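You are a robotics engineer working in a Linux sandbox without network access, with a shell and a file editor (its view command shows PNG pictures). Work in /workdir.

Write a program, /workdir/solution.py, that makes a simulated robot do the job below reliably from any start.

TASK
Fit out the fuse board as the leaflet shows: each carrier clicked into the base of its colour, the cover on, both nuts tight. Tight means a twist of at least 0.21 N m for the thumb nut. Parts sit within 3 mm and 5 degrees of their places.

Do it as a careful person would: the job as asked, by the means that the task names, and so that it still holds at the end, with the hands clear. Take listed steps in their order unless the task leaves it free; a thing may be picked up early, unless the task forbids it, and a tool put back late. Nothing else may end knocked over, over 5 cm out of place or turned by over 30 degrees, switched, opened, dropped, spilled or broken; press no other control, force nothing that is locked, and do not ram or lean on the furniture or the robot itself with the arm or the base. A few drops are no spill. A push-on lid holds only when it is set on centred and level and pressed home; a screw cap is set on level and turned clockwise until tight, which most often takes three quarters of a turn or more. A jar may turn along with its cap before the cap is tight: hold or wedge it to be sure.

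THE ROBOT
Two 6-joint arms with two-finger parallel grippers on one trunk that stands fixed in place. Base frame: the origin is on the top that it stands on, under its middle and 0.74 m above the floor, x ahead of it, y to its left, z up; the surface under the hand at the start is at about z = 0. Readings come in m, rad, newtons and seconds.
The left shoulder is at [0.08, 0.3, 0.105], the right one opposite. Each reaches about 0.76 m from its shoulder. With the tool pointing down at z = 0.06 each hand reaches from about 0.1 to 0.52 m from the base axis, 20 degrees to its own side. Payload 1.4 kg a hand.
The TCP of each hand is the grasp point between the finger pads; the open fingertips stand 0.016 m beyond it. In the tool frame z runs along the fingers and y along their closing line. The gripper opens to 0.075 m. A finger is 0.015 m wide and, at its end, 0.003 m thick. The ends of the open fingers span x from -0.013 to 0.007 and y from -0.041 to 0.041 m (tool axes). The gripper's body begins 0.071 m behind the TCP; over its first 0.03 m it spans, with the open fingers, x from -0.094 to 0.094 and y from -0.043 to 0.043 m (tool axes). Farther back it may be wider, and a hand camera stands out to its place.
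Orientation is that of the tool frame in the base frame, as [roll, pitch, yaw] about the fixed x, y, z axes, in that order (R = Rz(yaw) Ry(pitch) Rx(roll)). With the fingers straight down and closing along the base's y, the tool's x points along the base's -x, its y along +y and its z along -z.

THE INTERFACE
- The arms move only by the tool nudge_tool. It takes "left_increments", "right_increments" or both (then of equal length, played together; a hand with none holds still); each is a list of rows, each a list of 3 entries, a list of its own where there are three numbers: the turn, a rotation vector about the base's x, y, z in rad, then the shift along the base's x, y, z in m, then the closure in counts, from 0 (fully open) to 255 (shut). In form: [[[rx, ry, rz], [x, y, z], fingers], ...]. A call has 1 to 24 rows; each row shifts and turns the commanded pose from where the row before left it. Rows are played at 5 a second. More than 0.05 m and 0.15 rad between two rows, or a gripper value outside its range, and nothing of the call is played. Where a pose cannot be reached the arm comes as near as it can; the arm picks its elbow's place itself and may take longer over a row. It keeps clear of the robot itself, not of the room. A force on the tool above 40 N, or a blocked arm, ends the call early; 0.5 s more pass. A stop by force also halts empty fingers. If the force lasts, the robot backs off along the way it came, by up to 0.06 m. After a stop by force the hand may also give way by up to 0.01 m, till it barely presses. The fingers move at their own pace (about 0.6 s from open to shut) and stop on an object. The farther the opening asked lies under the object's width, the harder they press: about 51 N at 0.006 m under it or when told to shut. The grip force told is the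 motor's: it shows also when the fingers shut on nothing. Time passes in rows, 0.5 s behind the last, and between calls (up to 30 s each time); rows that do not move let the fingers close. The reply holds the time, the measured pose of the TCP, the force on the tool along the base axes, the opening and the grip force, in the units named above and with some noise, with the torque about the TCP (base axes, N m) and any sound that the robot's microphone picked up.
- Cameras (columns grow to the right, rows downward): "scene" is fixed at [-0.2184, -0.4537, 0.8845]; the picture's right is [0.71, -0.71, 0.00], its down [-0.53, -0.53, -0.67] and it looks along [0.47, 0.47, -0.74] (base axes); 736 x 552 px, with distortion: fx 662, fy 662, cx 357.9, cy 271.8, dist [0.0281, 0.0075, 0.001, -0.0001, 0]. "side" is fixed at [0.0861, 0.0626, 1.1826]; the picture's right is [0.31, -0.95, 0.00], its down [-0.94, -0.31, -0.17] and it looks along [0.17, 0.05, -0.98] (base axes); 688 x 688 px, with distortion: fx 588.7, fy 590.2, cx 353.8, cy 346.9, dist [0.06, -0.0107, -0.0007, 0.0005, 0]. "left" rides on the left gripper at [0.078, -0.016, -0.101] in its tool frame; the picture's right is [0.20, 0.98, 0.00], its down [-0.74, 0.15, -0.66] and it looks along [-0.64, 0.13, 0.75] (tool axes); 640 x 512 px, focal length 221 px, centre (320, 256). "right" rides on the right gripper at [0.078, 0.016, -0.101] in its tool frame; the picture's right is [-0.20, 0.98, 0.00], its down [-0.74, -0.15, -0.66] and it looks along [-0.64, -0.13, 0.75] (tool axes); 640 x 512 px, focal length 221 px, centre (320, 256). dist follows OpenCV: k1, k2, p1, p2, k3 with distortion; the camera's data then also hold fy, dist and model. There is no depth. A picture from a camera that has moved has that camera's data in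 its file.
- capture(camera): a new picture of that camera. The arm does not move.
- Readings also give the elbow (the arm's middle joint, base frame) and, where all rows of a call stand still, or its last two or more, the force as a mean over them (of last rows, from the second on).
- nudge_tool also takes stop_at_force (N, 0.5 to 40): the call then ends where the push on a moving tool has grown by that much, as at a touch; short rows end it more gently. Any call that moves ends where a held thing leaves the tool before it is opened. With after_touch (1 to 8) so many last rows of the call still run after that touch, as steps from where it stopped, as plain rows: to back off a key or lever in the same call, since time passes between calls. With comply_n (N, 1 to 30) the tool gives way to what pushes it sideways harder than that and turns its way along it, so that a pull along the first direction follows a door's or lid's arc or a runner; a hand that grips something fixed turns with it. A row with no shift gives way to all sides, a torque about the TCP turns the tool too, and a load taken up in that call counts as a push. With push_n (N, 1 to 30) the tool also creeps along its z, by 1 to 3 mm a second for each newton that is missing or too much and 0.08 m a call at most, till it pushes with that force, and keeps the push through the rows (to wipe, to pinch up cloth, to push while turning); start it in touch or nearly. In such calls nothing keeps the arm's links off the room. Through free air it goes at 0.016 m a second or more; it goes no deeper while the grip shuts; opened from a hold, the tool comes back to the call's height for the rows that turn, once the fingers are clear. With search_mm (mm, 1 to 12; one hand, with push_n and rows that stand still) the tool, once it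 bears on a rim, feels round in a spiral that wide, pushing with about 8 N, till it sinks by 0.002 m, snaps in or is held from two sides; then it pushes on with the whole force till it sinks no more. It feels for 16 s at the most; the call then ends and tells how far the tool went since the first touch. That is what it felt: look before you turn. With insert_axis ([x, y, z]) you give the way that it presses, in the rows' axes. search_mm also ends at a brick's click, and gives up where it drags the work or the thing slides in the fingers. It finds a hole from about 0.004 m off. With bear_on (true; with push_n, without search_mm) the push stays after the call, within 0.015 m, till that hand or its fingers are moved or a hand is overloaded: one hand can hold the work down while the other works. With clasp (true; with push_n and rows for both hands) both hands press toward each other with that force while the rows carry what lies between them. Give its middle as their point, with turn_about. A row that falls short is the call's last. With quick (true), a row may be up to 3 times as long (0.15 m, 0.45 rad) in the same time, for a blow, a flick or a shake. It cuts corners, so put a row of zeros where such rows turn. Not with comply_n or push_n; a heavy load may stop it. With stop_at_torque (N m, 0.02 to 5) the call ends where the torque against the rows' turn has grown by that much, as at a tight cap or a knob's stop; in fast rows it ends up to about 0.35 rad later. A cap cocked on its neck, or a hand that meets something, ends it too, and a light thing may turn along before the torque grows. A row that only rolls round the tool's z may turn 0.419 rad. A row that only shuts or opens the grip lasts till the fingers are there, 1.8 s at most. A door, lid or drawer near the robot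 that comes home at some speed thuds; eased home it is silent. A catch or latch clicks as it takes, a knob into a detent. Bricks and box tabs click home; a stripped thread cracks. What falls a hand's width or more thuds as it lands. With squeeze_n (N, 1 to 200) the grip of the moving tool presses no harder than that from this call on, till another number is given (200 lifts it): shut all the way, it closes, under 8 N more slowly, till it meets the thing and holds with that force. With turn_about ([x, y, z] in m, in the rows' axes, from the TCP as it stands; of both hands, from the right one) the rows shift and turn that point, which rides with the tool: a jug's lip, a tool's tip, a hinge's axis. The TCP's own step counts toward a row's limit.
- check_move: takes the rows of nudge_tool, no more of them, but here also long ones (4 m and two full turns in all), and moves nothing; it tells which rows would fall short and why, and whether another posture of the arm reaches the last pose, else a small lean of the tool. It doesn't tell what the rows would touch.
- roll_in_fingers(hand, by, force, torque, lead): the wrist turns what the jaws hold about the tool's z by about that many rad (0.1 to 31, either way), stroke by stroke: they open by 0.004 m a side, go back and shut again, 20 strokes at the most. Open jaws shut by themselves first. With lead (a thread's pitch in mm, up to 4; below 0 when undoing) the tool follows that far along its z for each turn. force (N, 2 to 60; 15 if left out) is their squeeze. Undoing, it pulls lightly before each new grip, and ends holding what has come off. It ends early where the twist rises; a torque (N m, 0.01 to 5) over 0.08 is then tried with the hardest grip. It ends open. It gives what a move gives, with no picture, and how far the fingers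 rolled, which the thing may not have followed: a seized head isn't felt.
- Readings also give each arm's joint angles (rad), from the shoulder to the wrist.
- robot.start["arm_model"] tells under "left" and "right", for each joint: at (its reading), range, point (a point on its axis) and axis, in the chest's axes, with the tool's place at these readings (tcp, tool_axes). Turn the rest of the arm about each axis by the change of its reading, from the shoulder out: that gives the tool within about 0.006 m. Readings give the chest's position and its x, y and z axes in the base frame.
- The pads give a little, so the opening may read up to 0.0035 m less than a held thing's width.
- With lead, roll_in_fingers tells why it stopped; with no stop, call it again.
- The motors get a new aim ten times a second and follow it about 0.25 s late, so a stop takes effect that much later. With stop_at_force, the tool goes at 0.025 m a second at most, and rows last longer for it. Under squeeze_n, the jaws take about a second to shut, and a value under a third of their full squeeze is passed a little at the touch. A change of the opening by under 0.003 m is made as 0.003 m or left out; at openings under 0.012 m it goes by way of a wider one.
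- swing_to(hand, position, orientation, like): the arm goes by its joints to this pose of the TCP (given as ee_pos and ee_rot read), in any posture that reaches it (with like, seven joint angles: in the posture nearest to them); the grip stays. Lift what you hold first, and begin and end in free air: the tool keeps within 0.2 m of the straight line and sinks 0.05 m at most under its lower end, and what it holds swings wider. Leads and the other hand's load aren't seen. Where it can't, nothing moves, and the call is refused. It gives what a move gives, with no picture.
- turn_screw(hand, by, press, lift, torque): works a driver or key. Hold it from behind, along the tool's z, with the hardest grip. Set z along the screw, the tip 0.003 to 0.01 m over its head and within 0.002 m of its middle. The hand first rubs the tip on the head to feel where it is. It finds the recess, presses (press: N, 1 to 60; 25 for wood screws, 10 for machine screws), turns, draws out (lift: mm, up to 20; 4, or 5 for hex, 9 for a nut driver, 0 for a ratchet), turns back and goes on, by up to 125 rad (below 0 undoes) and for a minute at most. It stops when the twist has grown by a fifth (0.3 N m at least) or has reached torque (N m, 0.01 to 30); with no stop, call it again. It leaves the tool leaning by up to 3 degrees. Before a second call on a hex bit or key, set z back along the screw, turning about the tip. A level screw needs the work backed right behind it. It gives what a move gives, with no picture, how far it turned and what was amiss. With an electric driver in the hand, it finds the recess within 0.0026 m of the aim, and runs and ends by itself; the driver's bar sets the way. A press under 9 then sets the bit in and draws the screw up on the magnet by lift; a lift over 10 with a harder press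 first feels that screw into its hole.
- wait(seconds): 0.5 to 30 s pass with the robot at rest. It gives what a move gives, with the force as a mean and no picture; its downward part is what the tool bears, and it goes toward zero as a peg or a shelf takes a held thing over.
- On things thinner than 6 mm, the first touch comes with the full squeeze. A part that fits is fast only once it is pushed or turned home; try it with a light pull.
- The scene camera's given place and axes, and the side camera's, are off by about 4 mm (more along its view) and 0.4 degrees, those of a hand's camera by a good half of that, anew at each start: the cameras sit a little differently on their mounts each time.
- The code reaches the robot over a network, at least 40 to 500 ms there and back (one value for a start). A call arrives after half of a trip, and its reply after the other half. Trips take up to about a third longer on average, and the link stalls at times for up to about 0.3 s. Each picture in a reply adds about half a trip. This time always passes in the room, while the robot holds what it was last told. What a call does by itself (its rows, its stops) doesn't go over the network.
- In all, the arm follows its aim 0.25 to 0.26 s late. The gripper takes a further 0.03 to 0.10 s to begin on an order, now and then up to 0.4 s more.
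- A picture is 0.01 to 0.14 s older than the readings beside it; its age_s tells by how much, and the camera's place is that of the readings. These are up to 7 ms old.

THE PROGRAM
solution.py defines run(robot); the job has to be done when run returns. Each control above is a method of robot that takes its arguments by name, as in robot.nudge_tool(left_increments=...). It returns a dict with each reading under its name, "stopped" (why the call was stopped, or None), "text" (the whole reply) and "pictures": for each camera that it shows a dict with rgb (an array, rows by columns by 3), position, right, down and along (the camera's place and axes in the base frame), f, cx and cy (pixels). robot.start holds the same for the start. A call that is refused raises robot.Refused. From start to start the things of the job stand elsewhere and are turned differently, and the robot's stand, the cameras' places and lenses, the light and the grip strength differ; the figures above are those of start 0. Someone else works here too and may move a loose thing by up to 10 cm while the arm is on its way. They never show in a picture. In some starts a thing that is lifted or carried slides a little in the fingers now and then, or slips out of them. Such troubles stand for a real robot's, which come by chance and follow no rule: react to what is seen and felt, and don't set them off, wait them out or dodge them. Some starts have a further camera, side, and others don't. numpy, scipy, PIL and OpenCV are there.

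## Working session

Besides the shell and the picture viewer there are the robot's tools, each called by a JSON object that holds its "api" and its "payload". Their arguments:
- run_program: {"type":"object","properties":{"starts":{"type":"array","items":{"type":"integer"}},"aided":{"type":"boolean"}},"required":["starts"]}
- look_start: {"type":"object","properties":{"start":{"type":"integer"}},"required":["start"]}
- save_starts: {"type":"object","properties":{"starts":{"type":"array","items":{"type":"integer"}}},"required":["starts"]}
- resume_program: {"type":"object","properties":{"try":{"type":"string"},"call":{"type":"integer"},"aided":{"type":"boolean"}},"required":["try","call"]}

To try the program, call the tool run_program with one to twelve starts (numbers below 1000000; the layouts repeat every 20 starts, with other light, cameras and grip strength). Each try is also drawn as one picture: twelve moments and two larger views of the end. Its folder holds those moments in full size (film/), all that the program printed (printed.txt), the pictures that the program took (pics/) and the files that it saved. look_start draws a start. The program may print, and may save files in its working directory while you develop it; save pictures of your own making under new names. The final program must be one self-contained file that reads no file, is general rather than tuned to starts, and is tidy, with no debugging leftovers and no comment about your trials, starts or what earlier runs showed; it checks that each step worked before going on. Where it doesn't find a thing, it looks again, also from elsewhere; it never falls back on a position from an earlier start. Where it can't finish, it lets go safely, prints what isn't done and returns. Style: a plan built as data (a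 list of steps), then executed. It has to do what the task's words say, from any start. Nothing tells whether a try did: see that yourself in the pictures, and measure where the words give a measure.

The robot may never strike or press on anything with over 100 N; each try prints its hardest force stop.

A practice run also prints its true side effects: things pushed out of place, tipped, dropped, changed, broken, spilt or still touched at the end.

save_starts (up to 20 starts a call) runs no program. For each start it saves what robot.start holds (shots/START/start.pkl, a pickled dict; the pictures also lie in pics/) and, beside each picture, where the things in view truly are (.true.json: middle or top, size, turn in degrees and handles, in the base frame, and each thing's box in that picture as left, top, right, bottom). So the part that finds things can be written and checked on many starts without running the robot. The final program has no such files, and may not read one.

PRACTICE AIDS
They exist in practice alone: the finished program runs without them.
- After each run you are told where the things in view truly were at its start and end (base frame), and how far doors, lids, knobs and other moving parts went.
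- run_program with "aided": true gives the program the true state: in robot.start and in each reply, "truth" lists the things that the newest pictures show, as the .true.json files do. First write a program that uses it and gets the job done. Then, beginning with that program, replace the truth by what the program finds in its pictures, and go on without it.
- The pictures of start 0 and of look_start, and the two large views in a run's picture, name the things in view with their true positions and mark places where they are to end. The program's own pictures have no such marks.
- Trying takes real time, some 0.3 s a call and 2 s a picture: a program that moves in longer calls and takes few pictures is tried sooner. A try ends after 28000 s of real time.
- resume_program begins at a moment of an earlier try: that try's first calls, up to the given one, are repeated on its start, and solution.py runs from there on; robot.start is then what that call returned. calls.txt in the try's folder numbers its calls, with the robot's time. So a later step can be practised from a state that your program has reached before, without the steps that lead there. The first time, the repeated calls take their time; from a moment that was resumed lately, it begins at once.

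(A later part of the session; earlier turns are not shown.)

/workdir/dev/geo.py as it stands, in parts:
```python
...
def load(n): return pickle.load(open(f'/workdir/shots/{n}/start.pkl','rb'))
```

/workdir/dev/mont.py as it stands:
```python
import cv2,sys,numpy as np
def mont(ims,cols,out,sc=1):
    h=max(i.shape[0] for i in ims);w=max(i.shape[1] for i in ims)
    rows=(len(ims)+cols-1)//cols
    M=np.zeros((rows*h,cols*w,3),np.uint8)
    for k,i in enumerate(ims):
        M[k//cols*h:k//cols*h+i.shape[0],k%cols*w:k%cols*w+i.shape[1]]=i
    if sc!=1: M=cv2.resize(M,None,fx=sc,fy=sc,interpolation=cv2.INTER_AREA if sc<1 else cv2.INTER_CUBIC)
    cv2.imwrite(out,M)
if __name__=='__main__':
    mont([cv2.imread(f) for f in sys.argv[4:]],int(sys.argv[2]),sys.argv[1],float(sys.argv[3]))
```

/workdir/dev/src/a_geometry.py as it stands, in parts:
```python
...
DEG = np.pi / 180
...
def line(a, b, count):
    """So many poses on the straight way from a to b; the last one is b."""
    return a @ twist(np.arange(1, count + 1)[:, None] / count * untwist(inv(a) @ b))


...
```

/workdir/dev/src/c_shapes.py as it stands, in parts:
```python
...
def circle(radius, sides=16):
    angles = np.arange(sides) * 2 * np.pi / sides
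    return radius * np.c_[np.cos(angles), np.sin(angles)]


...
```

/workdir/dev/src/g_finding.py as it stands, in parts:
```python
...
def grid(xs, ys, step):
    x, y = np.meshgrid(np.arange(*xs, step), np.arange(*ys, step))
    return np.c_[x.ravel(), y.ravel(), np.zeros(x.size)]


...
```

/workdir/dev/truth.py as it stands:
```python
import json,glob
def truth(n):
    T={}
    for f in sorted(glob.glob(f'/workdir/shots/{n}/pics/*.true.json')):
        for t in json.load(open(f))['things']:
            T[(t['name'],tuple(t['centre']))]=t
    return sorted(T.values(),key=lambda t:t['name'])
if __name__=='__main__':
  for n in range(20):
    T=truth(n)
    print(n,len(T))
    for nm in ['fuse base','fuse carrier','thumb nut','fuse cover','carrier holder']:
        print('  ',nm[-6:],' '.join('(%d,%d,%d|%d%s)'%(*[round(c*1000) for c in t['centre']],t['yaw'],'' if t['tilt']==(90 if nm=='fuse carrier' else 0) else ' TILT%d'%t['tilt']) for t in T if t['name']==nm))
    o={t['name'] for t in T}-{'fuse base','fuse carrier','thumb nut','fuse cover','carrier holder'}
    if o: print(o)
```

```bash
cd /workdir/dev && cat src/j_planning.py src/k_handling.py src/l_fitting.py src/m_plan.py
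```

```text
# ---------------------------------------------------------------------------- choosing grips

@dataclass(eq=False)
class Grip:
    """A way to hold a thing, in the thing's frame: the tool's pose over one of its faces.

    In a final grip the thing can be fitted; one that passes on leaves room for the other hand's final grip.
    """
    face: np.ndarray
    pitch: float
    tool: np.ndarray
    depth: float
    width: float
    final: bool
    passes_on: bool

    @property
    def up(self):
        return self.face[:3, 2]


def grips_over(face, top, depth, width, final=True, passes_on=False):
    """Grips at all pitches. A face has z outward and y along the closing line; the fingertips reach so deep under its top."""
    for pitch in np.arange(-36, 61, 6) * DEG:
        tool = tool_down(0, pitch)
        pad, *tips = put(tool, [(0, 0, 0.012), (-FINGER_FRONT, 0, 0.016), (FINGER_FRONT, 0, 0.016)])
        tool = face @ shift(-pad[0], 0, top - depth - min(tip[2] for tip in tips)) @ tool
        yield Grip(face, pitch, tool, depth, width, final, passes_on)


def block_grips(size, depth_from_top):
    """By the sides, by the ends or, with a finger between a carrier's blades, by the top and the bottom."""
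    for face in twist(np.c_[np.zeros((24, 3)), Rotation.create_group('O').as_rotvec()]).round():
        _, width, height = abs(size @ face[:3, :3])
        from_top, (by_ends, by_sides, _) = face[2, 2] == 1, face[:3, 1] != 0
        if by_ends or by_sides:
            yield from grips_over(face, height / 2, depth_from_top if from_top else 0.0175, width,
                                  from_top and by_sides, by_ends and not from_top)
        elif face[1, 2]:
            for depth in (0.014, 0.009):
                yield from (grip for grip in grips_over(face, height / 2, depth, width, False) if grip.pitch >= 0)


HALF_TURNS = turn('z', np.array([0, np.pi]))
ALL_ROUND = turn('z', np.arange(0, 360, 15) * DEG)
GRIPS = {
    BASE: list(block_grips(BASE_SIZE, 0.012)),
    CARRIER: list(block_grips(CARRIER_SIZE, 0.0175)),
    NUT: [grip for face in ALL_ROUND for grip in grips_over(face, NUT_HEIGHT / 2, 0.0125, 2 * NUT_RADIUS)],
    COVER: [grip for face in HALF_TURNS @ turn('z', np.pi / 2) for grip in grips_over(face, HANDLE[2][1], 0.014, 2 * HANDLE[0][1])],
}


@dataclass
class Pick:
    """How to take a thing, and how easy that is: 1 with room and reach to spare, 0 with none."""
    ease: float
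    arm: Arm = None
    grip: Grip = None
    opening: float = None
    then: object = None


@dataclass
class HandOver:
    """Where the other hand takes the thing over."""
    pose: np.ndarray
    pick: Pick


@dataclass
class PutDown:
    """Where the thing is laid, to be taken anew."""
    pose: np.ndarray


def way_in(tool, up, rises=(0.005, 0.017, 0.03, 0.03, 0.025), backs=(0, 0, 0, 0.02, 0.05)):
    """The tool's poses on its way to a grip, from just short of it out to where the hand first looks."""
    lifts = along(np.array(rises)[:, None] * np.array(up)[..., None, :])
    return lifts @ tool[..., None, :, :] @ shift(z=-np.array(backs))


def way_down(tool, height):
    """The tool's poses on the way down to where it sets a thing, from just short of that up to this height."""
    return way_in(tool, (0, 0, 1), np.linspace(0.005, height, 3), (0, 0, 0))


def first(offer):
    return offer[0]


class Planner:
    """Finds how a thing can get to its place: in one grip, by way of the other hand, or laid down on the way."""
    SPARE_ROOM = 0.008
    SPARE_SLACK = 0.2
    GOOD = 0.5
    LEAST = 0.1

    def __init__(self, world, thing, step=None, mishaps=()):
        self.world, self.thing, self.step, self.mishaps = world, thing, step, mishaps
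        self.grips = GRIPS[thing.kind]
        self.solids = {arm: world.obstacles(arm, [thing], world.other(arm).parked) for arm in world.arms}
        for name in ('final_ease', 'onward', 'ease_from_spot'):
            setattr(self, name, functools.cache(getattr(self, name)))

    def reach(self, arm, paths):
        """The readings along paths of tool poses, and how easily the arm reaches them."""
        q = self.world.calibration.readings_for(arm.side, paths)
        return q, np.minimum(slack(q).min(-1) / self.SPARE_SLACK, 1)

    def space(self, arm, q, opening, solids=None):
        solids = self.solids[arm] if solids is None else solids
        return ramp(self.world.room(arm, q, solids, opening).min(), -0.003, self.SPARE_ROOM)

    def opening_for(self, arm, q, grip):
        """The ease of taking a thing along these readings, and the opening that is best for it."""
        best = -np.inf, None
        for opening in np.minimum(grip.width + np.array([0.022, 0.016, 0.011]), FULL_OPENING):
            ease = min((opening - grip.width) / 0.018, 1)
            if ease > best[0]:
                best = max(best, (min(ease, self.space(arm, q, opening)), opening), key=first)
        return best

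    def fitting_eases(self, arm, tool, width):
        """For each of the ways round that the thing may sit, how easily an arm fits it with its tool so on it."""
        q, reach = self.reach(arm, way_down(self.step.places(self.world) @ tool, self.step.hover))
        eases = np.array([min(ease, self.space(arm, path, width + 0.006)) if ease > 0 else 0 for path, ease in zip(q, reach)])
        return np.min([np.roll(eases, k) for k in range(-self.step.sweep, self.step.sweep + 1)], 0)

    def final_ease(self, arm, pitch):
        """How easily an arm fits the thing, held at this pitch; it sees best at a moderate one."""
        grip = next(grip for grip in self.grips if grip.final and grip.pitch == pitch)
        return self.fitting_eases(arm, grip.tool, grip.width).max() * (1 - 0.5 * abs(pitch - 20 * DEG))

    def onward(self, arm, grip):
        """How easily the thing gets to its place from this grip, and the hand-over that it takes for that."""
        best = self.final_ease(arm, grip.pitch) if grip.final else 0, None
        if grip.passes_on:
            taker = self.world.other(arm)
            finals = [(self.final_ease(taker, final.pitch), final) for final in self.grips if final.final]
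            for ease, final in sorted(finals, key=first, reverse=True)[:8]:
                if ease > best[0] + 0.1:
                    meeting_ease, hand_over = self.meeting(arm, grip, taker, final)
                    best = max(best, (0.95 * min(ease, meeting_ease), hand_over), key=first)
        return best

    def meeting(self, giver, given, taker, taken):
        """The best place in the air for one hand to take the thing from the other."""
        opening, coming = taken.width + 0.022, way_in(taken.tool, taken.up)
        leaving = given.tool @ shift(z=-np.array([0, 0.015, 0.03, 0.05]))
        apart = min(clearance(put_balls(poses, hand_balls(arm.side, round(width / MM))),
                              moved(tool, join(hand_solids(other_width), wrist_solids(-arm.side)))).min()
                    for arm, poses, width, tool, other_width in ((taker, coming, opening, given.tool, given.width),
                                                                 (giver, leaving, given.width, taken.tool, taken.width)))
        best, random, count = (0, None), np.random.default_rng(0), 3000
        if apart < 0.003:
            return best
        spots = along(random.uniform((0.2, -0.15, 0.07), (0.42, 0.15, 0.25), (count, 3)))
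        yaw, pitch, roll = random.uniform((-40, -30, -60), (130, 80, 60), (count, 3)).T * DEG
        poses = spots @ tool_down(-taker.side * yaw, pitch) @ turn('x', roll) @ inv(taken.tool)
        slacks = np.minimum(slack(joints_for(giver.side, poses @ given.tool)), slack(joints_for(taker.side, poses @ taken.tool)))
        for pose in poses[np.argsort(poses[:, 2, 3] - np.minimum(slacks, 0.35))[:16]]:
            (giving, reach), (taking, reach_too) = self.reach(giver, pose @ leaving), self.reach(taker, pose @ coming)
            ease = min(reach, reach_too, apart / self.SPARE_ROOM)
            for arm, q, other, other_q in ((giver, giving, taker, taking[0]), (taker, taking, giver, giving[0])):
                if ease > best[0] + 0.05:
                    solids = join(self.world.scenery(arm, [self.thing]), other.solids(other_q)[:3], TABLE)
                    ease = min(ease, self.space(arm, q, opening, grown(solids, 0.02)))
            if ease > best[0] + 0.05:
                best = ease, HandOver(pose, Pick(ease, taker, taken, opening))
        return best

    def best_pick(self, pose, onward):
        """The easiest way to take the thing from this pose and to go on with it."""
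        grips, offers = [grip for grip in self.grips if pose[2, :3] @ grip.up > 0.6], []
        paths = pose @ way_in(np.array([grip.tool for grip in grips]), [grip.up for grip in grips])
        for arm in self.world.arms:
            for grip, path, q, reach in zip(grips, paths, *self.reach(arm, paths)):
                tried = sum(who is arm and np.less(gap(tool, path[0]), (0.04, 0.25)).all() for who, tool in self.mishaps)
                liking = 0.5 ** tried * (1 - 0.2 * abs(grip.pitch - 15 * DEG)) * ramp(grip.depth, 0.005, 0.012)
                offers.append((reach, liking, arm, grip, q))
        best = Pick(0)
        for reach, liking, arm, grip, q in sorted(offers, key=lambda offer: -offer[0] * offer[1]):
            needed = (best.ease + 0.04) / liking
            if reach > needed and (onward != self.onward or grip.final or grip.passes_on):
                space, opening = self.opening_for(arm, q, grip)
                if space > needed:
                    rest, then = onward(arm, grip)
                    if rest > needed:
                        best = Pick(liking * min(reach, space, rest), arm, grip, opening, then)
        return best

    def spots(self):
        """Free places on the bench where the thing could lie, and a bound on how easy it is to go on from each."""
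        thing, world, count = self.thing, self.world, 1200
        rests = QUARTER_TURNS[thing.kind is CARRIER:] if thing.is_block else np.eye(4)[None]
        rests = shift(z=-put(rests, thing.kind.points)[..., 2].min(1)) @ rests
        x, y, yaw = world.random.uniform((0.12, -0.45, -np.pi), (0.42, 0.45, np.pi), (count, 3)).T
        poses = shift(x, y) @ turn('z', yaw) @ rests[np.arange(count) % len(rests)]
        solids = join(world.scenery(world.arms[0], [thing]), foot_solids(1))
        free = distances(put(poses, thing.kind.points[::4]), solids).min(1)
        poses, bound = poses[free > 0.015], ramp(free, 0, 0.04)[free > 0.015]
        if self.step:
            reach = np.zeros(len(poses))
            for arm, grip in itertools.product(world.arms, self.grips[::2]):
                if grip.final and self.onward(arm, grip)[0] > self.LEAST or grip.passes_on and abs(grip.pitch) < 0.3 and any(
                        self.final_ease(world.other(arm), other.pitch) > self.LEAST for other in self.grips if other.final):
                    slacks = slack(joints_for(arm.side, poses @ along(0.03 * grip.up) @ grip.tool)) / 0.3
                    reach = np.maximum(reach, np.minimum(slacks, 1 if grip.final else 0.8) * (poses[:, 2, :3] @ grip.up > 0.6))
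            bound = np.minimum(bound, reach)
        return poses, bound * (1 - 0.5 * norm(poses[:, :2, 3] - (0.28, world.board[1, 3] / 2), axis=1))

    def ease_from_spot(self, k):
        return self.best_pick(self.spots[0][k], self.onward).ease if self.step else 1

    def laying(self, arm, tool, width):
        """The best place for an arm to lay the thing down, with its tool so on it."""
        (poses, bound), best = self.spots, (0, None)
        q, reach = self.reach(arm, way_down(poses @ tool, 0.04))
        bound = np.minimum(bound, reach) * ((poses @ tool)[:, 2, 2] < -0.45)
        for k in np.argsort(-bound)[:12]:
            if bound[k] > best[0] + 0.15:
                ease = min(bound[k], self.space(arm, q[k], width + 0.012))
                if ease > best[0] + 0.15:
                    best = max(best, (min(ease, self.ease_from_spot(k)), PutDown(poses[k])), key=first)
        return best

    def pick(self):
        """The best way for the thing; with no step, the best way to lay it elsewhere."""
        best = self.best_pick(self.thing.pose, self.onward) if self.step else Pick(0)
        if best.ease < self.GOOD:
            other = self.best_pick(self.thing.pose, lambda arm, grip: self.laying(arm, grip.tool, grip.width))
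            if other.ease > best.ease + 0.2 or best.ease < self.LEAST:
                return other
        return best


# ---------------------------------------------------------------------------- taking things and laying them down

class Hands:
    """Takes things, passes them from hand to hand and lays them down."""
    TOUCH = 15

    def __init__(self, world, scout):
        self.world, self.scout = world, scout
        self.mishaps = []

    def readings(self, arm, tool):
        return self.world.calibration.readings_for(arm.side, tool)

    def fetch(self, step):
        """Get the step's thing into a hand that can fit it, and tell which."""
        for _ in range(4):
            thing = self.scout.find(step.kind, step.colour)
            pick = Planner(self.world, thing, step, self.mishaps).pick()
            if pick.ease < Planner.LEAST:
                self.make_room(thing)
            elif self.pick_up(thing, pick, lambda: self.scout.find(step.kind, step.colour) is thing):
                if isinstance(pick.then, HandOver):
                    return self.hand_over(pick.arm, pick.then)
                if pick.then is None:
                    return pick.arm
                self.put_down(pick.arm, pick.then.pose)
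        raise Trouble(f'{step.name} could not be taken')

    def make_room(self, thing):
        """There is no way to take a thing: move its nearest neighbour that can be moved, or else look again."""
        near = [(distances(thing.middle, other.solids), other) for other in self.world.things
                if other.loose and other.kind in GRIPS and other is not thing]
        for distance, other in sorted(near, key=first):
            pick = Planner(self.world, other, mishaps=self.mishaps).pick() if distance < 0.07 else Pick(0)
            if pick.ease >= Planner.LEAST:
                return self.pick_up(other, pick) and self.put_down(pick.arm, pick.then.pose)
        self.mishaps.clear()
        self.scout.look_at(thing.middle[None], 0.22, subject=thing)

    def pick_up(self, thing, pick, still_wanted=lambda: True):
        """Take a thing off the bench; no use trying, and so False, if a close look shows that the plan was wrong."""
        arm, grip, planned = pick.arm, pick.grip, (thing.kind, thing.pose)
        way = way_in(grip.tool, grip.up)
        self.mishaps.append((arm, thing.pose @ way[0]))
        self.scout.bring(arm, self.readings(arm, thing.pose @ way[-1]))
        arm.grip(pick.opening)
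        self.scout.inspect(arm, thing)
        planner = Planner(self.world, thing)
        q, reach = planner.reach(arm, thing.pose @ way)
        space, opening = planner.opening_for(arm, q, grip) if reach > 0 else (0, None)
        if not still_wanted() or thing.kind is not planned[0] or gap(planned[1], thing.pose)[1] > 0.4 or space < pick.ease / 3:
            self.mishaps.pop()
            return False
        arm.grip(opening)
        self.close_in(arm, thing, grip)
        arm.move(shift(z=0.03) @ arm.pose, pace=0.01)
        self.scout.measure_hold(arm, self.scout.glance(arm))
        self.mishaps.pop()
        return True

    def close_in(self, arm, thing, grip):
        """From where the hand first looks, bring the fingers round a thing and shut them."""
        arm.move(thing.pose @ along(0.028 * grip.up) @ grip.tool, pace=0.012)
        hand = arm.pose
        view = self.scout.glance(arm)
        thing.pose = arm.pose @ inv(hand) @ thing.pose
        if not self.scout.locate(view, thing, self.scout.hiding(arm, thing)):
            raise Trouble(f'the {thing} is not where it was')
        goal = thing.pose @ grip.tool
        arm.settle(thing.pose @ along(0.024 * grip.up) @ grip.tool, 1.5 * MM, 2)
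        arm.move(goal, pace=0.006, stop_at_force=self.TOUCH)
        arm.settle(goal, 1.5 * MM, 2)
        if gap(arm.pose, goal)[0] > 0.006:
            raise Trouble(f'the fingers do not get round the {thing}')
        arm.grip(0)
        if abs(arm.opening + 0.001 - grip.width) > 0.004:
            arm.grip(min(grip.width + 0.012, FULL_OPENING))
            raise Trouble(f'the fingers did not shut on the {thing}')
        arm.load, arm.hold, arm.held_by, thing.loose = thing, inv(arm.pose) @ thing.pose, grip, False

    def hand_over(self, giver, plan):
        world, thing, taker, grip = self.world, giver.load, plan.pick.arm, plan.pick.grip
        self.scout.bring(giver, self.readings(giver, plan.pose @ inv(giver.hold)))
        self.scout.measure_hold(giver, self.scout.glance(giver))
        giver.settle(plan.pose @ inv(giver.hold), 3 * MM, 1)
        taker.grip(plan.pick.opening)
        world.travel(taker, self.readings(taker, thing.pose @ way_in(grip.tool, grip.up)[-1]))
        view = self.scout.glance(taker)
        if not self.scout.locate(view, thing, self.scout.hiding(taker, thing), 6, 2.5):
            raise Trouble(f'the {thing} is not seen in the other hand')
        self.close_in(taker, thing, grip)
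        self.let_go(giver, 0.02)
        giver.move(giver.pose @ shift(z=-0.05), pace=0.012)
        self.scout.measure_hold(taker, self.scout.glance(taker))
        return taker

    def let_go(self, arm, by):
        width, arm.load = arm.held_by.width, None
        arm.grip(min(width + by, FULL_OPENING))

    def put_down(self, arm, pose):
        thing = arm.load
        self.scout.bring(arm, self.readings(arm, shift(z=0.04) @ pose @ inv(arm.hold)))
        self.scout.measure_hold(arm, self.scout.glance(arm))
        arm.go(shift(z=-0.002) @ pose @ inv(arm.hold), pace=0.006, stop_at_force=self.TOUCH)
        arm.find_aim()
        self.let_go(arm, 0.012)
        thing.pose, thing.loose, thing.clarity = pose, True, 1.0
        arm.move(shift(z=0.04) @ arm.pose, pace=0.012)


# ---------------------------------------------------------------------------- fitting things to the board

class Fitter:
    """Sets held things into their places on the board."""

    def __init__(self, world, scout, hands):
        self.world, self.scout, self.hands = world, scout, hands

    def tool_for(self, arm, place, height=0.0):
        """The tool's pose with its load this high over a place on the board."""
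        return self.world.board @ shift(z=height) @ place @ inv(arm.hold)

    def sight(self, arm):
        """One picture gives both the board and the load."""
        view = self.scout.glance(arm)
        self.scout.measure_hold(arm, view)
        return view

    def hover(self, arm, step):
        """Bring the load over its place, the way round that suits the arm, and tell that place."""
        eases = Planner(self.world, arm.load, step).fitting_eases(arm, inv(arm.hold), arm.held_by.width)
        if eases.max() < Planner.LEAST:
            raise Trouble(f'{step.name} cannot be fitted as it is held')
        place = step.place @ step.turns[eases.argmax()]
        self.scout.bring(arm, self.hands.readings(arm, self.tool_for(arm, place, step.hover)))
        self.sight(arm)
        return place

    def line_up(self, arm, place, height):
        """Hold the load just over its place."""
        arm.settle(self.tool_for(arm, place, height + 0.003), 1 * MM, 2)
        self.sight(arm)
        arm.settle(self.tool_for(arm, place, height))

    def offset(self, thing, place):
        """How far a thing is from a place on the board: across, above, and by which angle."""
        off = inv(self.world.board @ place) @ thing.pose
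        return norm(off[:2, 3]), off[2, 3], gap(np.eye(4), off)[1]

    def plug(self, arm, step):
        thing, place = arm.load, self.hover(arm, step)
        self.line_up(arm, place, {BASE: POCKET_DEPTH, CARRIER: BLADE_SIZE[2]}[thing.kind] + 0.003)
        arm.heard = ''
        arm.send([arm.aim] * 3, push_n={BASE: 15, CARRIER: 30}[thing.kind], search_mm=4, insert_axis=[0, 0, -1])
        arm.find_aim()
        self.sight(arm)
        self.hands.let_go(arm, 0.005)
        thing.pose = self.world.board @ place
        arm.move(shift(z=0.03) @ arm.pose, pace=0.008)
        view = self.scout.glance(arm)
        self.scout.locate(view, thing, self.scout.hiding(arm, thing), 3, 3)
        across, above, angle = self.offset(thing, place)
        if max(across, above) > 0.003 or angle > 5 * DEG:
            thing.loose = True
            raise Trouble(f'{step.name} is not seated')
        thing.pose = self.world.board @ place


# ---------------------------------------------------------------------------- the plan

@dataclass(eq=False)
class Step:
    """A thing and its place on the board: the ways round that it may sit, and how high it hovers there first."""
    name: str
    kind: Kind
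    colour: str
    place: np.ndarray
    hover: float
    turns: np.ndarray = field(default_factory=lambda: HALF_TURNS)
    sweep: int = 0

    def places(self, world):
        return world.board @ self.place @ self.turns


BASE_Z = 0.044
CARRIER_Z = BASE_Z + (BASE_SIZE[2] + CARRIER_SIZE[2]) / 2
NUT_Z = PANEL_TOP + HOOD[2][1] + NUT_HEIGHT / 2

PLAN = [
    *[Step(f'the {colour} base', BASE, colour, shift(0, pocket_y(colour), BASE_Z), 0.035) for colour in COLOURS],
    *[Step(f'the {colour} carrier', CARRIER, colour, shift(0, pocket_y(colour), CARRIER_Z), 0.045) for colour in COLOURS],
    Step('the cover', COVER, 'cream', shift(STUDS[0][0, 3], 0, PANEL_TOP) @ turn('z', np.pi / 2), 0.078),
    *[Step(f'the {side} nut', NUT, 'brass', stud @ shift(z=NUT_Z), 0.035, ALL_ROUND, 2) for side, stud in zip(SIDES, STUDS)],
]
```

```bash
cd /workdir/dev && cat devhead.py s2.py s3.py build.sh lg.py pv.py; ls /workdir /workdir/runs
```

```text
import pickle, time
def tw(v): return np.r_[v[:3]*1e3,np.degrees(v[3:])].round(2)
np.set_printoptions(precision=4,suppress=True,linewidth=200)
class Logged:
    def __init__(s,robot):
        s.r=robot; s.start=robot.start; s.Refused=robot.Refused; s.log=[('start',{},s.slim(robot.start))]; s.last=robot.start; s.n=0; s.truth=robot.start.get('truth')
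    def slim(s,r): return {**r,'pictures':{c:{k:v for k,v in p.items() if k!='rgb'} for c,p in r.get('pictures',{}).items()}}
    def __getattr__(s,name):
        def call(**k):
            try: r=getattr(s.r,name)(**k)
            except s.Refused as e:
                s.log.append((name,k,{'refused':str(e)})); print('   REFUSED',name,str(e)[:200]); raise
            s.n+=1; s.log.append((name,k,s.slim(r)))
            if 'truth' in r: s.truth=r['truth']
            if 't' in r: s.last=r
            extra=[l for l in r['text'].split('\n') if l and not l.startswith(('stops so far','left_','right_','chest','t:','left joints','right joints'))] if name!='capture' else []
            if extra: print('   [%d %.0fs]'%(s.n,s.last['t']),' | '.join(extra)[:330])
            return r
        return call
    def save(s): pickle.dump(s.log,open('log.pkl','wb'))
def part_pose(t):
    c=np.array(t['centre']); T=shift(*c)@turn('z',t['yaw']*DEG)
    if t['name']=='fuse base': return T@turn('z',90*DEG)
    if t['name']=='fuse carrier':
        if t['tilt']<20: return T@shift(z=.007)@turn('z',90*DEG)
        return T@turn('y',t['tilt']*DEG)@shift(z=.0068)@turn('z',90*DEG)
    return T

import traceback, base64
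KINDS={k.name:k for k in (BASE,CARRIER,BODY,NUT,COVER,HOLDER)}
def checkpoint(W,rb,tag):
    C=W.calibration
    st=dict(tag=tag,start=rb.log[0][2] if not hasattr(rb,'start0') else rb.start0,n=rb.n,cal=(C.board_guess,C.state,C.covariance,C.posture),
      things=[{**vars(t),'kind':t.kind.name,'taken_for':t.taken_for and t.taken_for.name} for t in W.things],
      arms=[{**{k:v for k,v in vars(a).items() if k not in('robot','calibration','reply')},'load':a.load and W.things.index(a.load),'held_by':a.load and GRIPS[a.load.kind].index(a.held_by)} for a in W.arms])
    pickle.dump(st,open('ck_%d.pkl'%rb.n,'wb')); print('== %s t=%.0f call %d'%(tag,rb.last['t'],rb.n),flush=True)
def restore(rb):
    st=pickle.loads(base64.b64decode(CK)); now=rb.start; rb.start0=st['start']; rb.n=st['n']
    rb.start={**st['start'],'pictures':{c:{**p,'rgb':np.zeros((512,640,3),np.uint8)} for c,p in st['start']['pictures'].items()}}
    W=World(rb); C=W.calibration; C.board_guess,C.state,C.covariance,C.posture=st['cal']; W.unseen=NO_SOLIDS
    W.things=[Thing(**{**t,'kind':KINDS[t['kind']],'taken_for':KINDS.get(t['taken_for'])}) for t in st['things']]
    for a,d in zip(W.arms,st['arms']):
        vars(a).update(d); a.reply=now if 'left_width' in now else rb.wait(seconds=.5)
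        if d['load'] is not None: a.load=W.things[d['load']]; a.held_by=GRIPS[a.load.kind][d['held_by']]
    return W,st['tag']

import traceback
def spy(cls,name,fmt):
    f=getattr(cls,name)
    def g(s,*a,**k):
        r=f(s,*a,**k); print(' ',name,fmt(s,r,*a),flush=True); return r
    setattr(cls,name,g)
def truth_near(W,thing):
    T=RB.truth['things'] if isinstance(RB.truth,dict) else RB.truth
    if not T: return ''
    t=min(T,key=lambda t:norm(np.array(t['centre'])-thing.pose[:3,3])); return '%s %s y%s t%s'%(t['name'][-5:],t['centre'],t['yaw'],t['tilt'])
def dsc(p): return '%s%s%d:%.2f'%(p.arm.name[0],'s' if p.grip.final else 'e' if p.grip.width>.04 else 'x',round(p.grip.pitch/DEG),p.ease) if p.arm else 'NONE'
_conv=convincing; LAST=[None]
def convincing(f,k): LAST[0]=f; return _conv(f,k)
fq=lambda:'s%.2f c%.2f n%d'%(LAST[0].support,LAST[0].colour,LAST[0].count)
cap=lambda:'#%d'%sum(l[0]=='capture' for l in RB.log)
spy(Planner,'pick',lambda s,r:'%s %s %s %s'%(s.thing,s.thing.pose[:3,3].round(3),dsc(r),type(r.then).__name__))
spy(Scout,'locate',lambda s,r,v,t,*a:'%s bf%d %s %s %s'%(cap(),v.board_found,fq(),t.pose[:3,3].round(4),truth_near(s.world,t)))
spy(Scout,'measure_hold',lambda s,r,a,v:'%s bf%d %s hold %s w%.1f  board-rel %s %s'%(cap(),v.board_found,fq(),tw(untwist(a.hold@a.held_by.tool)),a.opening*1e3,(put(inv(s.world.board),a.load.pose[:3,3])*1e3).round(1),truth_near(s.world,a.load)))
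spy(Fitter,'offset',lambda s,r,*a:'%.1f %.1f %.1f'%(r[0]*1e3,r[1]*1e3,r[2]/DEG))
def run(robot):
    global RB
    RB=rb=Logged(robot)
    try:
        W=World(rb); S=Scout(W); H=Hands(W,S); F=Fitter(W,S,H)
        S.lock_on(); S.survey(); print('board',W.board[:2,3],heading(W.board)/DEG,rb.last['t'],[str(t) for t in W.things])
        for st in [PLAN[i] for i in (0,1,2,6,7,8)]:
            print('==',st.name,rb.last['t'],rb.n); F.plug(H.fetch(st),st)
    except Exception: print(traceback.format_exc())
    finally: rb.save()
def run(robot):
    rb=Logged(robot); rec=[]
    try:
        C=Calibration(); r=rb.start; R=np.random.default_rng(1)
        for h in SIDES:
          a=Arm(rb,h,C); a.find_aim(); s=a.side
          a.send([shift(z=.05)@a.aim]); a.send([shift(.45,s*.2,.14)@tool_down(0,25*DEG)])
          q0=joints_for(s,a.aim)
          for i in range(70):
            q=joints_for(s,read_pose(a.reply,h)); lag=np.array([.27,.6,.5,.7,.6,.43])*DEG
            way=np.where(R.random(6)<.75,np.sign(q0-q),-np.sign(q0-q)); d=way*lag*R.uniform(0.2,2.2,6); T=tool_pose(s,q+d); prev=joints_for(s,a.aim)-q
            n=(1,3)[i%2]; a.send(list(line(a.aim,T,n))); q1=joints_for(s,read_pose(a.reply,h))
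            if i%5==0: a.send([T]*4)
            rec.append((s,n,prev,d,q1-q,joints_for(s,read_pose(a.reply,h))-q1))
    except Exception: print(traceback.format_exc())
    finally: rb.save(); pickle.dump(rec,open('rec.pkl','wb'))
#!/bin/sh
# usage: [CK=run/ck_N.pkl] build.sh [extra dev files]
cd /workdir/dev; cat src/*.py "$@" > /workdir/solution.py
if [ $# -gt 0 ]; then if [ -n "$CK" ]; then echo "CK='$(base64 -w0 ../runs/$CK)'"; else echo "CK=None"; fi >> /workdir/solution.py; fi
python -m py_compile /workdir/solution.py && wc -l /workdir/solution.py
exec(open('lib.py').read())
def show(d,a,b,h):
    log=pickle.load(open(f'../runs/{d}/log.pkl','rb')); ref=None
    for i,(nm,k,r) in enumerate(log):
        if a<=i<=b and 't' in r and h+'_ee_pos' in r:
            T=read_pose(r,h); ref=T if ref is None else ref; rows=k.get(h+'_increments')
            print(i,nm[:5],'%.1f'%r['t'],'cmd',(np.sum([x[1] for x in rows],0)*1e3).round(1) if rows else '', {x:y for x,y in k.items() if 'incr' not in x and nm=='nudge_tool'},'d',((T[:3,3]-ref[:3,3])*1e3).round(1),(Rotation.from_matrix(T[:3,:3]@ref[:3,:3].T).as_rotvec()/DEG).round(1),'F',np.round(r[h+'_contact_force'],0),'w%.1f'%(r[h+'_width']*1e3),r['stopped'] or '')
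if sys.argv[0]=='lg.py': show(sys.argv[1],int(sys.argv[2]),int(sys.argv[3]),sys.argv[4])
# pv.py run first last [cols] [crop]: montage of captured pictures by capture number
import sys,glob,cv2
from mont import mont
fs=sorted(f for f in glob.glob(f'../runs/{sys.argv[1]}/pics/*.png') if not f.split('/')[-1].startswith('000'))
ns=[int(a) for a in sys.argv[2].split(',')]; x0,x1,y0,y1=[int(a) for a in sys.argv[5].split(',')] if len(sys.argv)>5 else (0,640,0,512)
mont([cv2.imread(fs[n-1])[y0:y1,x0:x1] for n in ns],int(sys.argv[3]),'o.png',float(sys.argv[4]))
/workdir:
__pycache__
dev
pics
runs
shots
solution.py
start0

/workdir/runs:
002_start0
003_start0
003_start16
003_start4
004_start4
005_start0
007_start0
008_start0
009_start100
009_start102
009_start103
009_start105
009_start106
009_start107
009_start108
009_start110
009_start113
009_start115
010_start0
011_start0
012_start0
012_start104
```

View /workdir/start0/pics/000_scene.png

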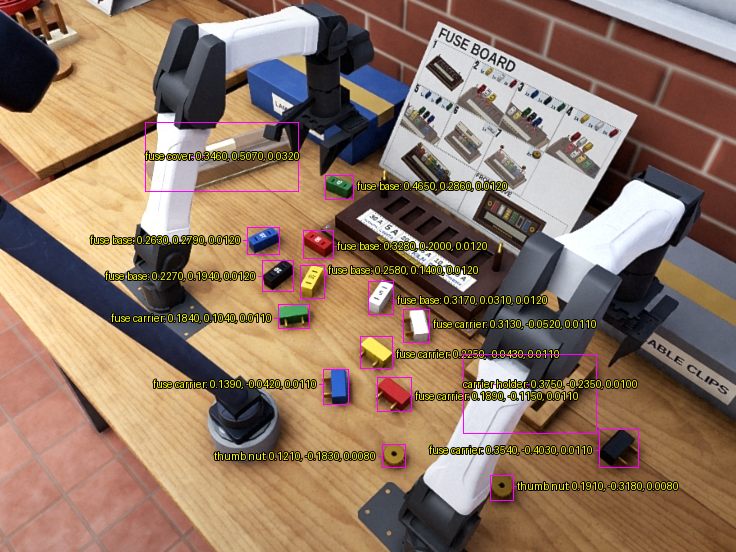

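```bash
cd /workdir/dev; cat lib.py; ls; cat ../runs/010_start0/printed.txt | cut -c1-220 | tail -45
```

```text
import glob,pickle,time,sys,os
for _f in sorted(glob.glob('/workdir/dev/src/*.py')): exec(compile(open(_f).read(),_f,'exec'))
from mont import mont
import truth as TR
np.set_printoptions(precision=4,suppress=True,linewidth=170)
def read_pose(r,h):
    T=shift(*r[h+'_ee_pos']); T[:3,:3]=Rotation.from_euler('xyz',r[h+'_ee_rot']).as_matrix(); return T
def tw(v): return np.r_[v[:3]*1e3,np.degrees(v[3:])].round(2)
def overlay(view,items,sc=2,crop=None,gamma=1,solids=None):
    im=cv2.resize((255*(np.clip(view.rgb[...,::-1],0,255)/255)**gamma).astype(np.uint8),None,fx=sc,fy=sc,interpolation=cv2.INTER_CUBIC)
    for shape,pose,col in items:
        t=trace(view,shape,pose,NO_SOLIDS if solids is None else solids,step=3/sc*1.5)
        for p in t.pixels: cv2.circle(im,tuple(np.round(((p+.5)*sc-.5)*16).astype(int)),10,col,-1,cv2.LINE_AA,4)
    if crop is not None:
        c,r=crop; c=np.clip(np.round(np.array(c)*sc).astype(int),0,None); r=(np.broadcast_to(r,2)*sc).astype(int); im=np.pad(im,((r[1],r[1]),(r[0],r[0]),(0,0)))[c[1]:c[1]+2*r[1],c[0]:c[0]+2*r[0]]
    return im
a.txt
b.txt
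build.sh
c.png
c1.png
c2.png
cal1.pkl
cal1.py
cal2.pkl
cal2.py
cal3.pkl
cal3.py
cal4.py
cal5.py
cal6.py
cal7.py
cal8.py
calposes.pkl
cols.json
crop.py
data.py
devhead.py
e1.py
e2.py
e3.py
ed.py
ef.py
fake.py
fing.py
fr.py
geo.py
ho.py
hyp.pkl
kin.py
kin0.py
lg.py
lib.py
m1.png
m2.png
mont.py
o.png
o0.png
o1.png
o2.png
p1.py
p2.py
p3.py
pd.sh
phead.py
pv.py
s1.py
s2.py
s3.py
sfm.py
src
src_ctx2
src_ctx3
sv.py
sv_100.pkl
sv_102.pkl
sv_103.pkl
sv_105.pkl
sv_106.pkl
sv_107.pkl
sv_108.pkl
sv_110.pkl
sv_113.pkl
sv_115.pkl
t_b.py
t_big.py
t_cal.py
t_cal2.py
t_col.py
t_col2.py
t_col3.py
t_d.py
t_fr.py
t_fr2.py
t_geo.py
t_geo2.py
t_geo3.py
t_k.py
t_kin.py
t_p.py
t_v.py
t_w.py
truth.py
xhead.py
board [0.4894 0.0551] 0.6671693608279965 129.8 ['cover', 'white base', 'blue base', 'green base', 'white carrier', 'green carrier', 'red carrier', 'black base', 'yellow carrier', 'blue carrier', 'yellow base', 'red base'
== the red base 129.8 66
  pick red base [0.333 0.203 0.012] ls42:0.60 NoneType
  locate #28 bf1 s0.93 c0.96 n74 [0.3329 0.2007 0.0102]  base [0.328, 0.2, 0.012] y-174.0 t0
  locate #29 bf1 s0.91 c0.98 n98 [0.3331 0.2018 0.0107]  base [0.328, 0.2, 0.012] y-174.0 t0
  measure_hold #30 bf1 s0.73 c0.98 n84 hold [-2.18  0.46  5.37 -0.31  9.36 -0.68] w21.2  board-rel [-152.6  147.4   36.5]  base [0.329, 0.201, 0.042] y-174.0 t0
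  measure_hold #31 bf1 s0.75 c0.98 n89 hold [-0.78  0.55  2.77  0.48 10.35 -0.65] w21.2  board-rel [-8.1 95.3 75.7]  base [0.473, 0.145, 0.08] y-92.0 t8
  measure_hold #32 bf1 s0.77 c0.61 n93 hold [-0.28  0.01 -3.36  0.49 -1.04 -0.34] w21.2  board-rel [-3.2 98.2 60.6]  base [0.48, 0.148, 0.06] y-91.0 t9
   [92 187s] the left tool went since the first touch: [-0.0017, 0.0026, 0.0009]
  measure_hold #33 bf1 s0.60 c0.58 n67 hold [ 5.01 -1.8  -6.84 -0.43 -0.62  0.11] w21.2  board-rel [-6.6 96.5 45.7]  base [0.483, 0.148, 0.046] y-91.0 t6
  locate #34 bf1 s0.87 c0.97 n74 [0.4882 0.1517 0.0435]  base [0.483, 0.147, 0.044] y-90.0 t0
  offset 0.8 -0.5 0.4
== the white base 190.8 97
  pick white base [0.323 0.041 0.018] ls18:0.97 NoneType
  locate #35 bf1 s0.94 c0.97 n76 [0.3249 0.0348 0.01  ]  base [0.317, 0.031, 0.012] y106.0 t0
  locate #36 bf1 s0.92 c0.98 n101 [0.3249 0.0349 0.0103]  base [0.317, 0.031, 0.012] y106.0 t0
  measure_hold #37 bf1 s0.85 c0.96 n93 hold [-0.09  0.1  -0.22  1.07  0.34  0.04] w20.9  board-rel [-165.9  -19.5   37.9]  base [0.316, 0.03, 0.039] y106.0 t0
  measure_hold #38 bf1 s0.85 c0.92 n93 hold [-0.38  0.22  0.2   0.93  0.19 -0.22] w20.9  board-rel [ 2.1 56.5 79.4]  base [0.484, 0.107, 0.081] y91.0 t0
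  measure_hold #39 bf1 s0.89 c0.91 n91 hold [-0.63  0.22  0.55  0.71  0.03  0.02] w20.9  board-rel [ 0.7 59.8 59.3]  base [0.482, 0.11, 0.061] y90.0 t1
   [121 237s] the left tool went since the first touch: [-0.0008, -0.0001, 0.0013]
  measure_hold #40 bf1 s0.90 c0.93 n80 hold [-0.13 -0.01 -0.27  0.49  0.82  0.09] w20.9  board-rel [-2.4 59.6 55.1]  base [0.479, 0.11, 0.056] y90.0 t5
  locate #41 bf1 s0.93 c0.98 n80 [0.4862 0.1138 0.0476]  base [0.48, 0.108, 0.049] y90.0 t12
  offset 2.2 3.6 11.6
Traceback (most recent call last):
  File "solution.py", line 1960, in run
    print('==',st.name,rb.last['t'],rb.n); F.plug(H.fetch(st),st)
                                           ~~~~~~^^^^^^^^^^^^^^^^
  File "solution.py", line 1874, in plug
    raise Trouble(f'{step.name} is not seated')
<run_path>.Trouble: the white base is not seated
```

```bash
cd /workdir/dev && cat > t_fr3.py <<'E'
exec(open('lib.py').read())
import matplotlib; matplotlib.use('Agg'); import matplotlib.pyplot as P
f,ax=P.subplots(4,6,figsize=(18,11))
for r,(run,side) in enumerate([('012_start0',1),('012_start0',-1),('012_start104',1),('012_start104',-1)]):
    rec=[x for x in pickle.load(open(f'../runs/{run}/rec.pkl','rb')) if x[0]==side]
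    prev,d,mv,cr=[np.array([x[k] for x in rec])/DEG for k in (2,3,4,5)]
    for j in range(6):
        ax[r,j].scatter(mv[:,j],(d-mv)[:,j],c=prev[:,j],cmap='coolwarm',s=18); ax[r,j].grid(); ax[r,j].set_xlabel('move'); 
    print(run,side,'creep rms',np.sqrt((cr[::5]**2).mean(0)).round(3))
P.tight_layout(); P.savefig('o.png',dpi=70)
E
python t_fr3.py
```

```text
Traceback (most recent call last):
  File "/workdir/dev/t_fr3.py", line 2, in <module>
    import matplotlib; matplotlib.use('Agg'); import matplotlib.pyplot as P
    ^^^^^^^^^^^^^^^^^
ModuleNotFoundError: No module named 'matplotlib'
```

View /workdir/dev/o.png

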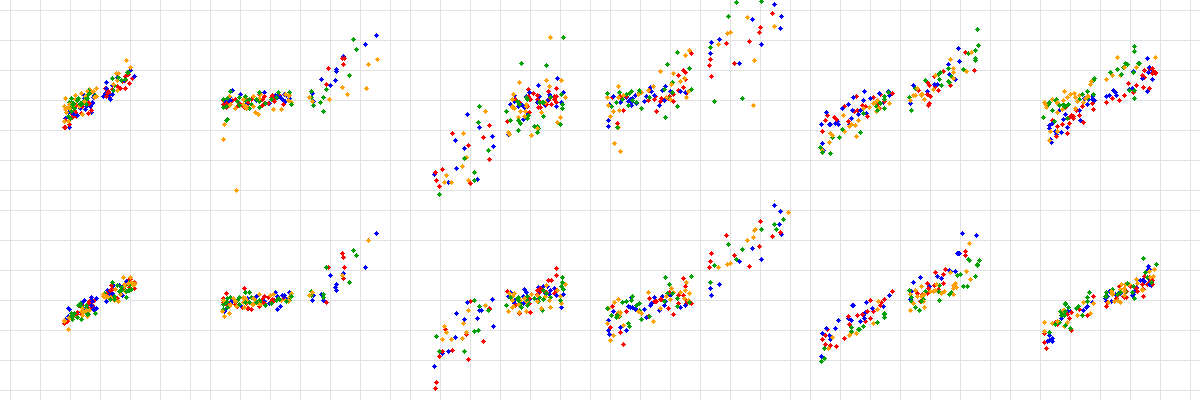

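```bash
cd /workdir/dev && cat > plt.py <<'E'
import numpy as np,cv2
COL=[(0,0,220),(0,150,0),(220,0,0),(0,160,255),(180,0,180),(120,120,0),(0,0,0),(128,128,128)]
def panel(series,xr,yr,size=(260,240),grid=(.5,.5),title='',lines=False):
    w,h=size; im=np.full((h,w,3),255,np.uint8)
    px=lambda x,y:(int((x-xr[0])/(xr[1]-xr[0])*w),int((yr[1]-y)/(yr[1]-yr[0])*h))
    for x in np.arange(np.ceil(xr[0]/grid[0]),xr[1]/grid[0])*grid[0]: cv2.line(im,px(x,yr[0]),px(x,yr[1]),(150,)*3 if abs(x)<1e-9 else (228,)*3)
    for y in np.arange(np.ceil(yr[0]/grid[1]),yr[1]/grid[1])*grid[1]: cv2.line(im,px(xr[0],y),px(xr[1],y),(150,)*3 if abs(y)<1e-9 else (228,)*3)
    for k,(xs,ys) in enumerate(series):
        P=[px(x,y) for x,y in zip(xs,ys) if np.isfinite(x+y)]
        for p in P: cv2.circle(im,p,2,COL[k%8],-1)
        if lines and P: cv2.polylines(im,[np.array(P)],False,COL[k%8],1,cv2.LINE_AA)
    cv2.putText(im,title,(4,14),0,.45,(0,0,0),1,cv2.LINE_AA); cv2.rectangle(im,(0,0),(w-1,h-1),(0,0,0))
    return im
def save(rows,f='o.png'): cv2.imwrite(f,np.vstack([np.hstack(r) for r in rows]))
E
cat > t_fr3.py <<'E'
exec(open('lib.py').read())
import plt
rows=[]
for r,(run,side) in enumerate([('012_start0',1),('012_start0',-1),('012_start104',1),('012_start104',-1)]):
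    rec=[x for x in pickle.load(open(f'../runs/{run}/rec.pkl','rb')) if x[0]==side]
    prev,d,mv,cr=[np.array([x[k] for x in rec])/DEG for k in (2,3,4,5)]
    rows.append([plt.panel([(mv[m,j],(d-mv)[m,j]) for m in (prev[:,j]>np.median(prev[:,j]),prev[:,j]<=np.median(prev[:,j]))],(-1.5,1.5),(-1.5,1.5),(220,220),title='j%d lead vs move'%(j+1)) for j in range(6)])
    print(run,side,'creep rms',np.sqrt((cr[::5]**2).mean(0)).round(3))
plt.save(rows)
E
python t_fr3.py
```

```text
012_start0 1 creep rms [0.039 0.047 0.065 0.063 0.073 0.056]
012_start0 -1 creep rms [0.062 0.334 0.275 0.088 0.072 0.047]
012_start104 1 creep rms [0.026 0.029 0.048 0.042 0.037 0.034]
012_start104 -1 creep rms [0.034 0.04  0.063 0.06  0.055 0.043]
```

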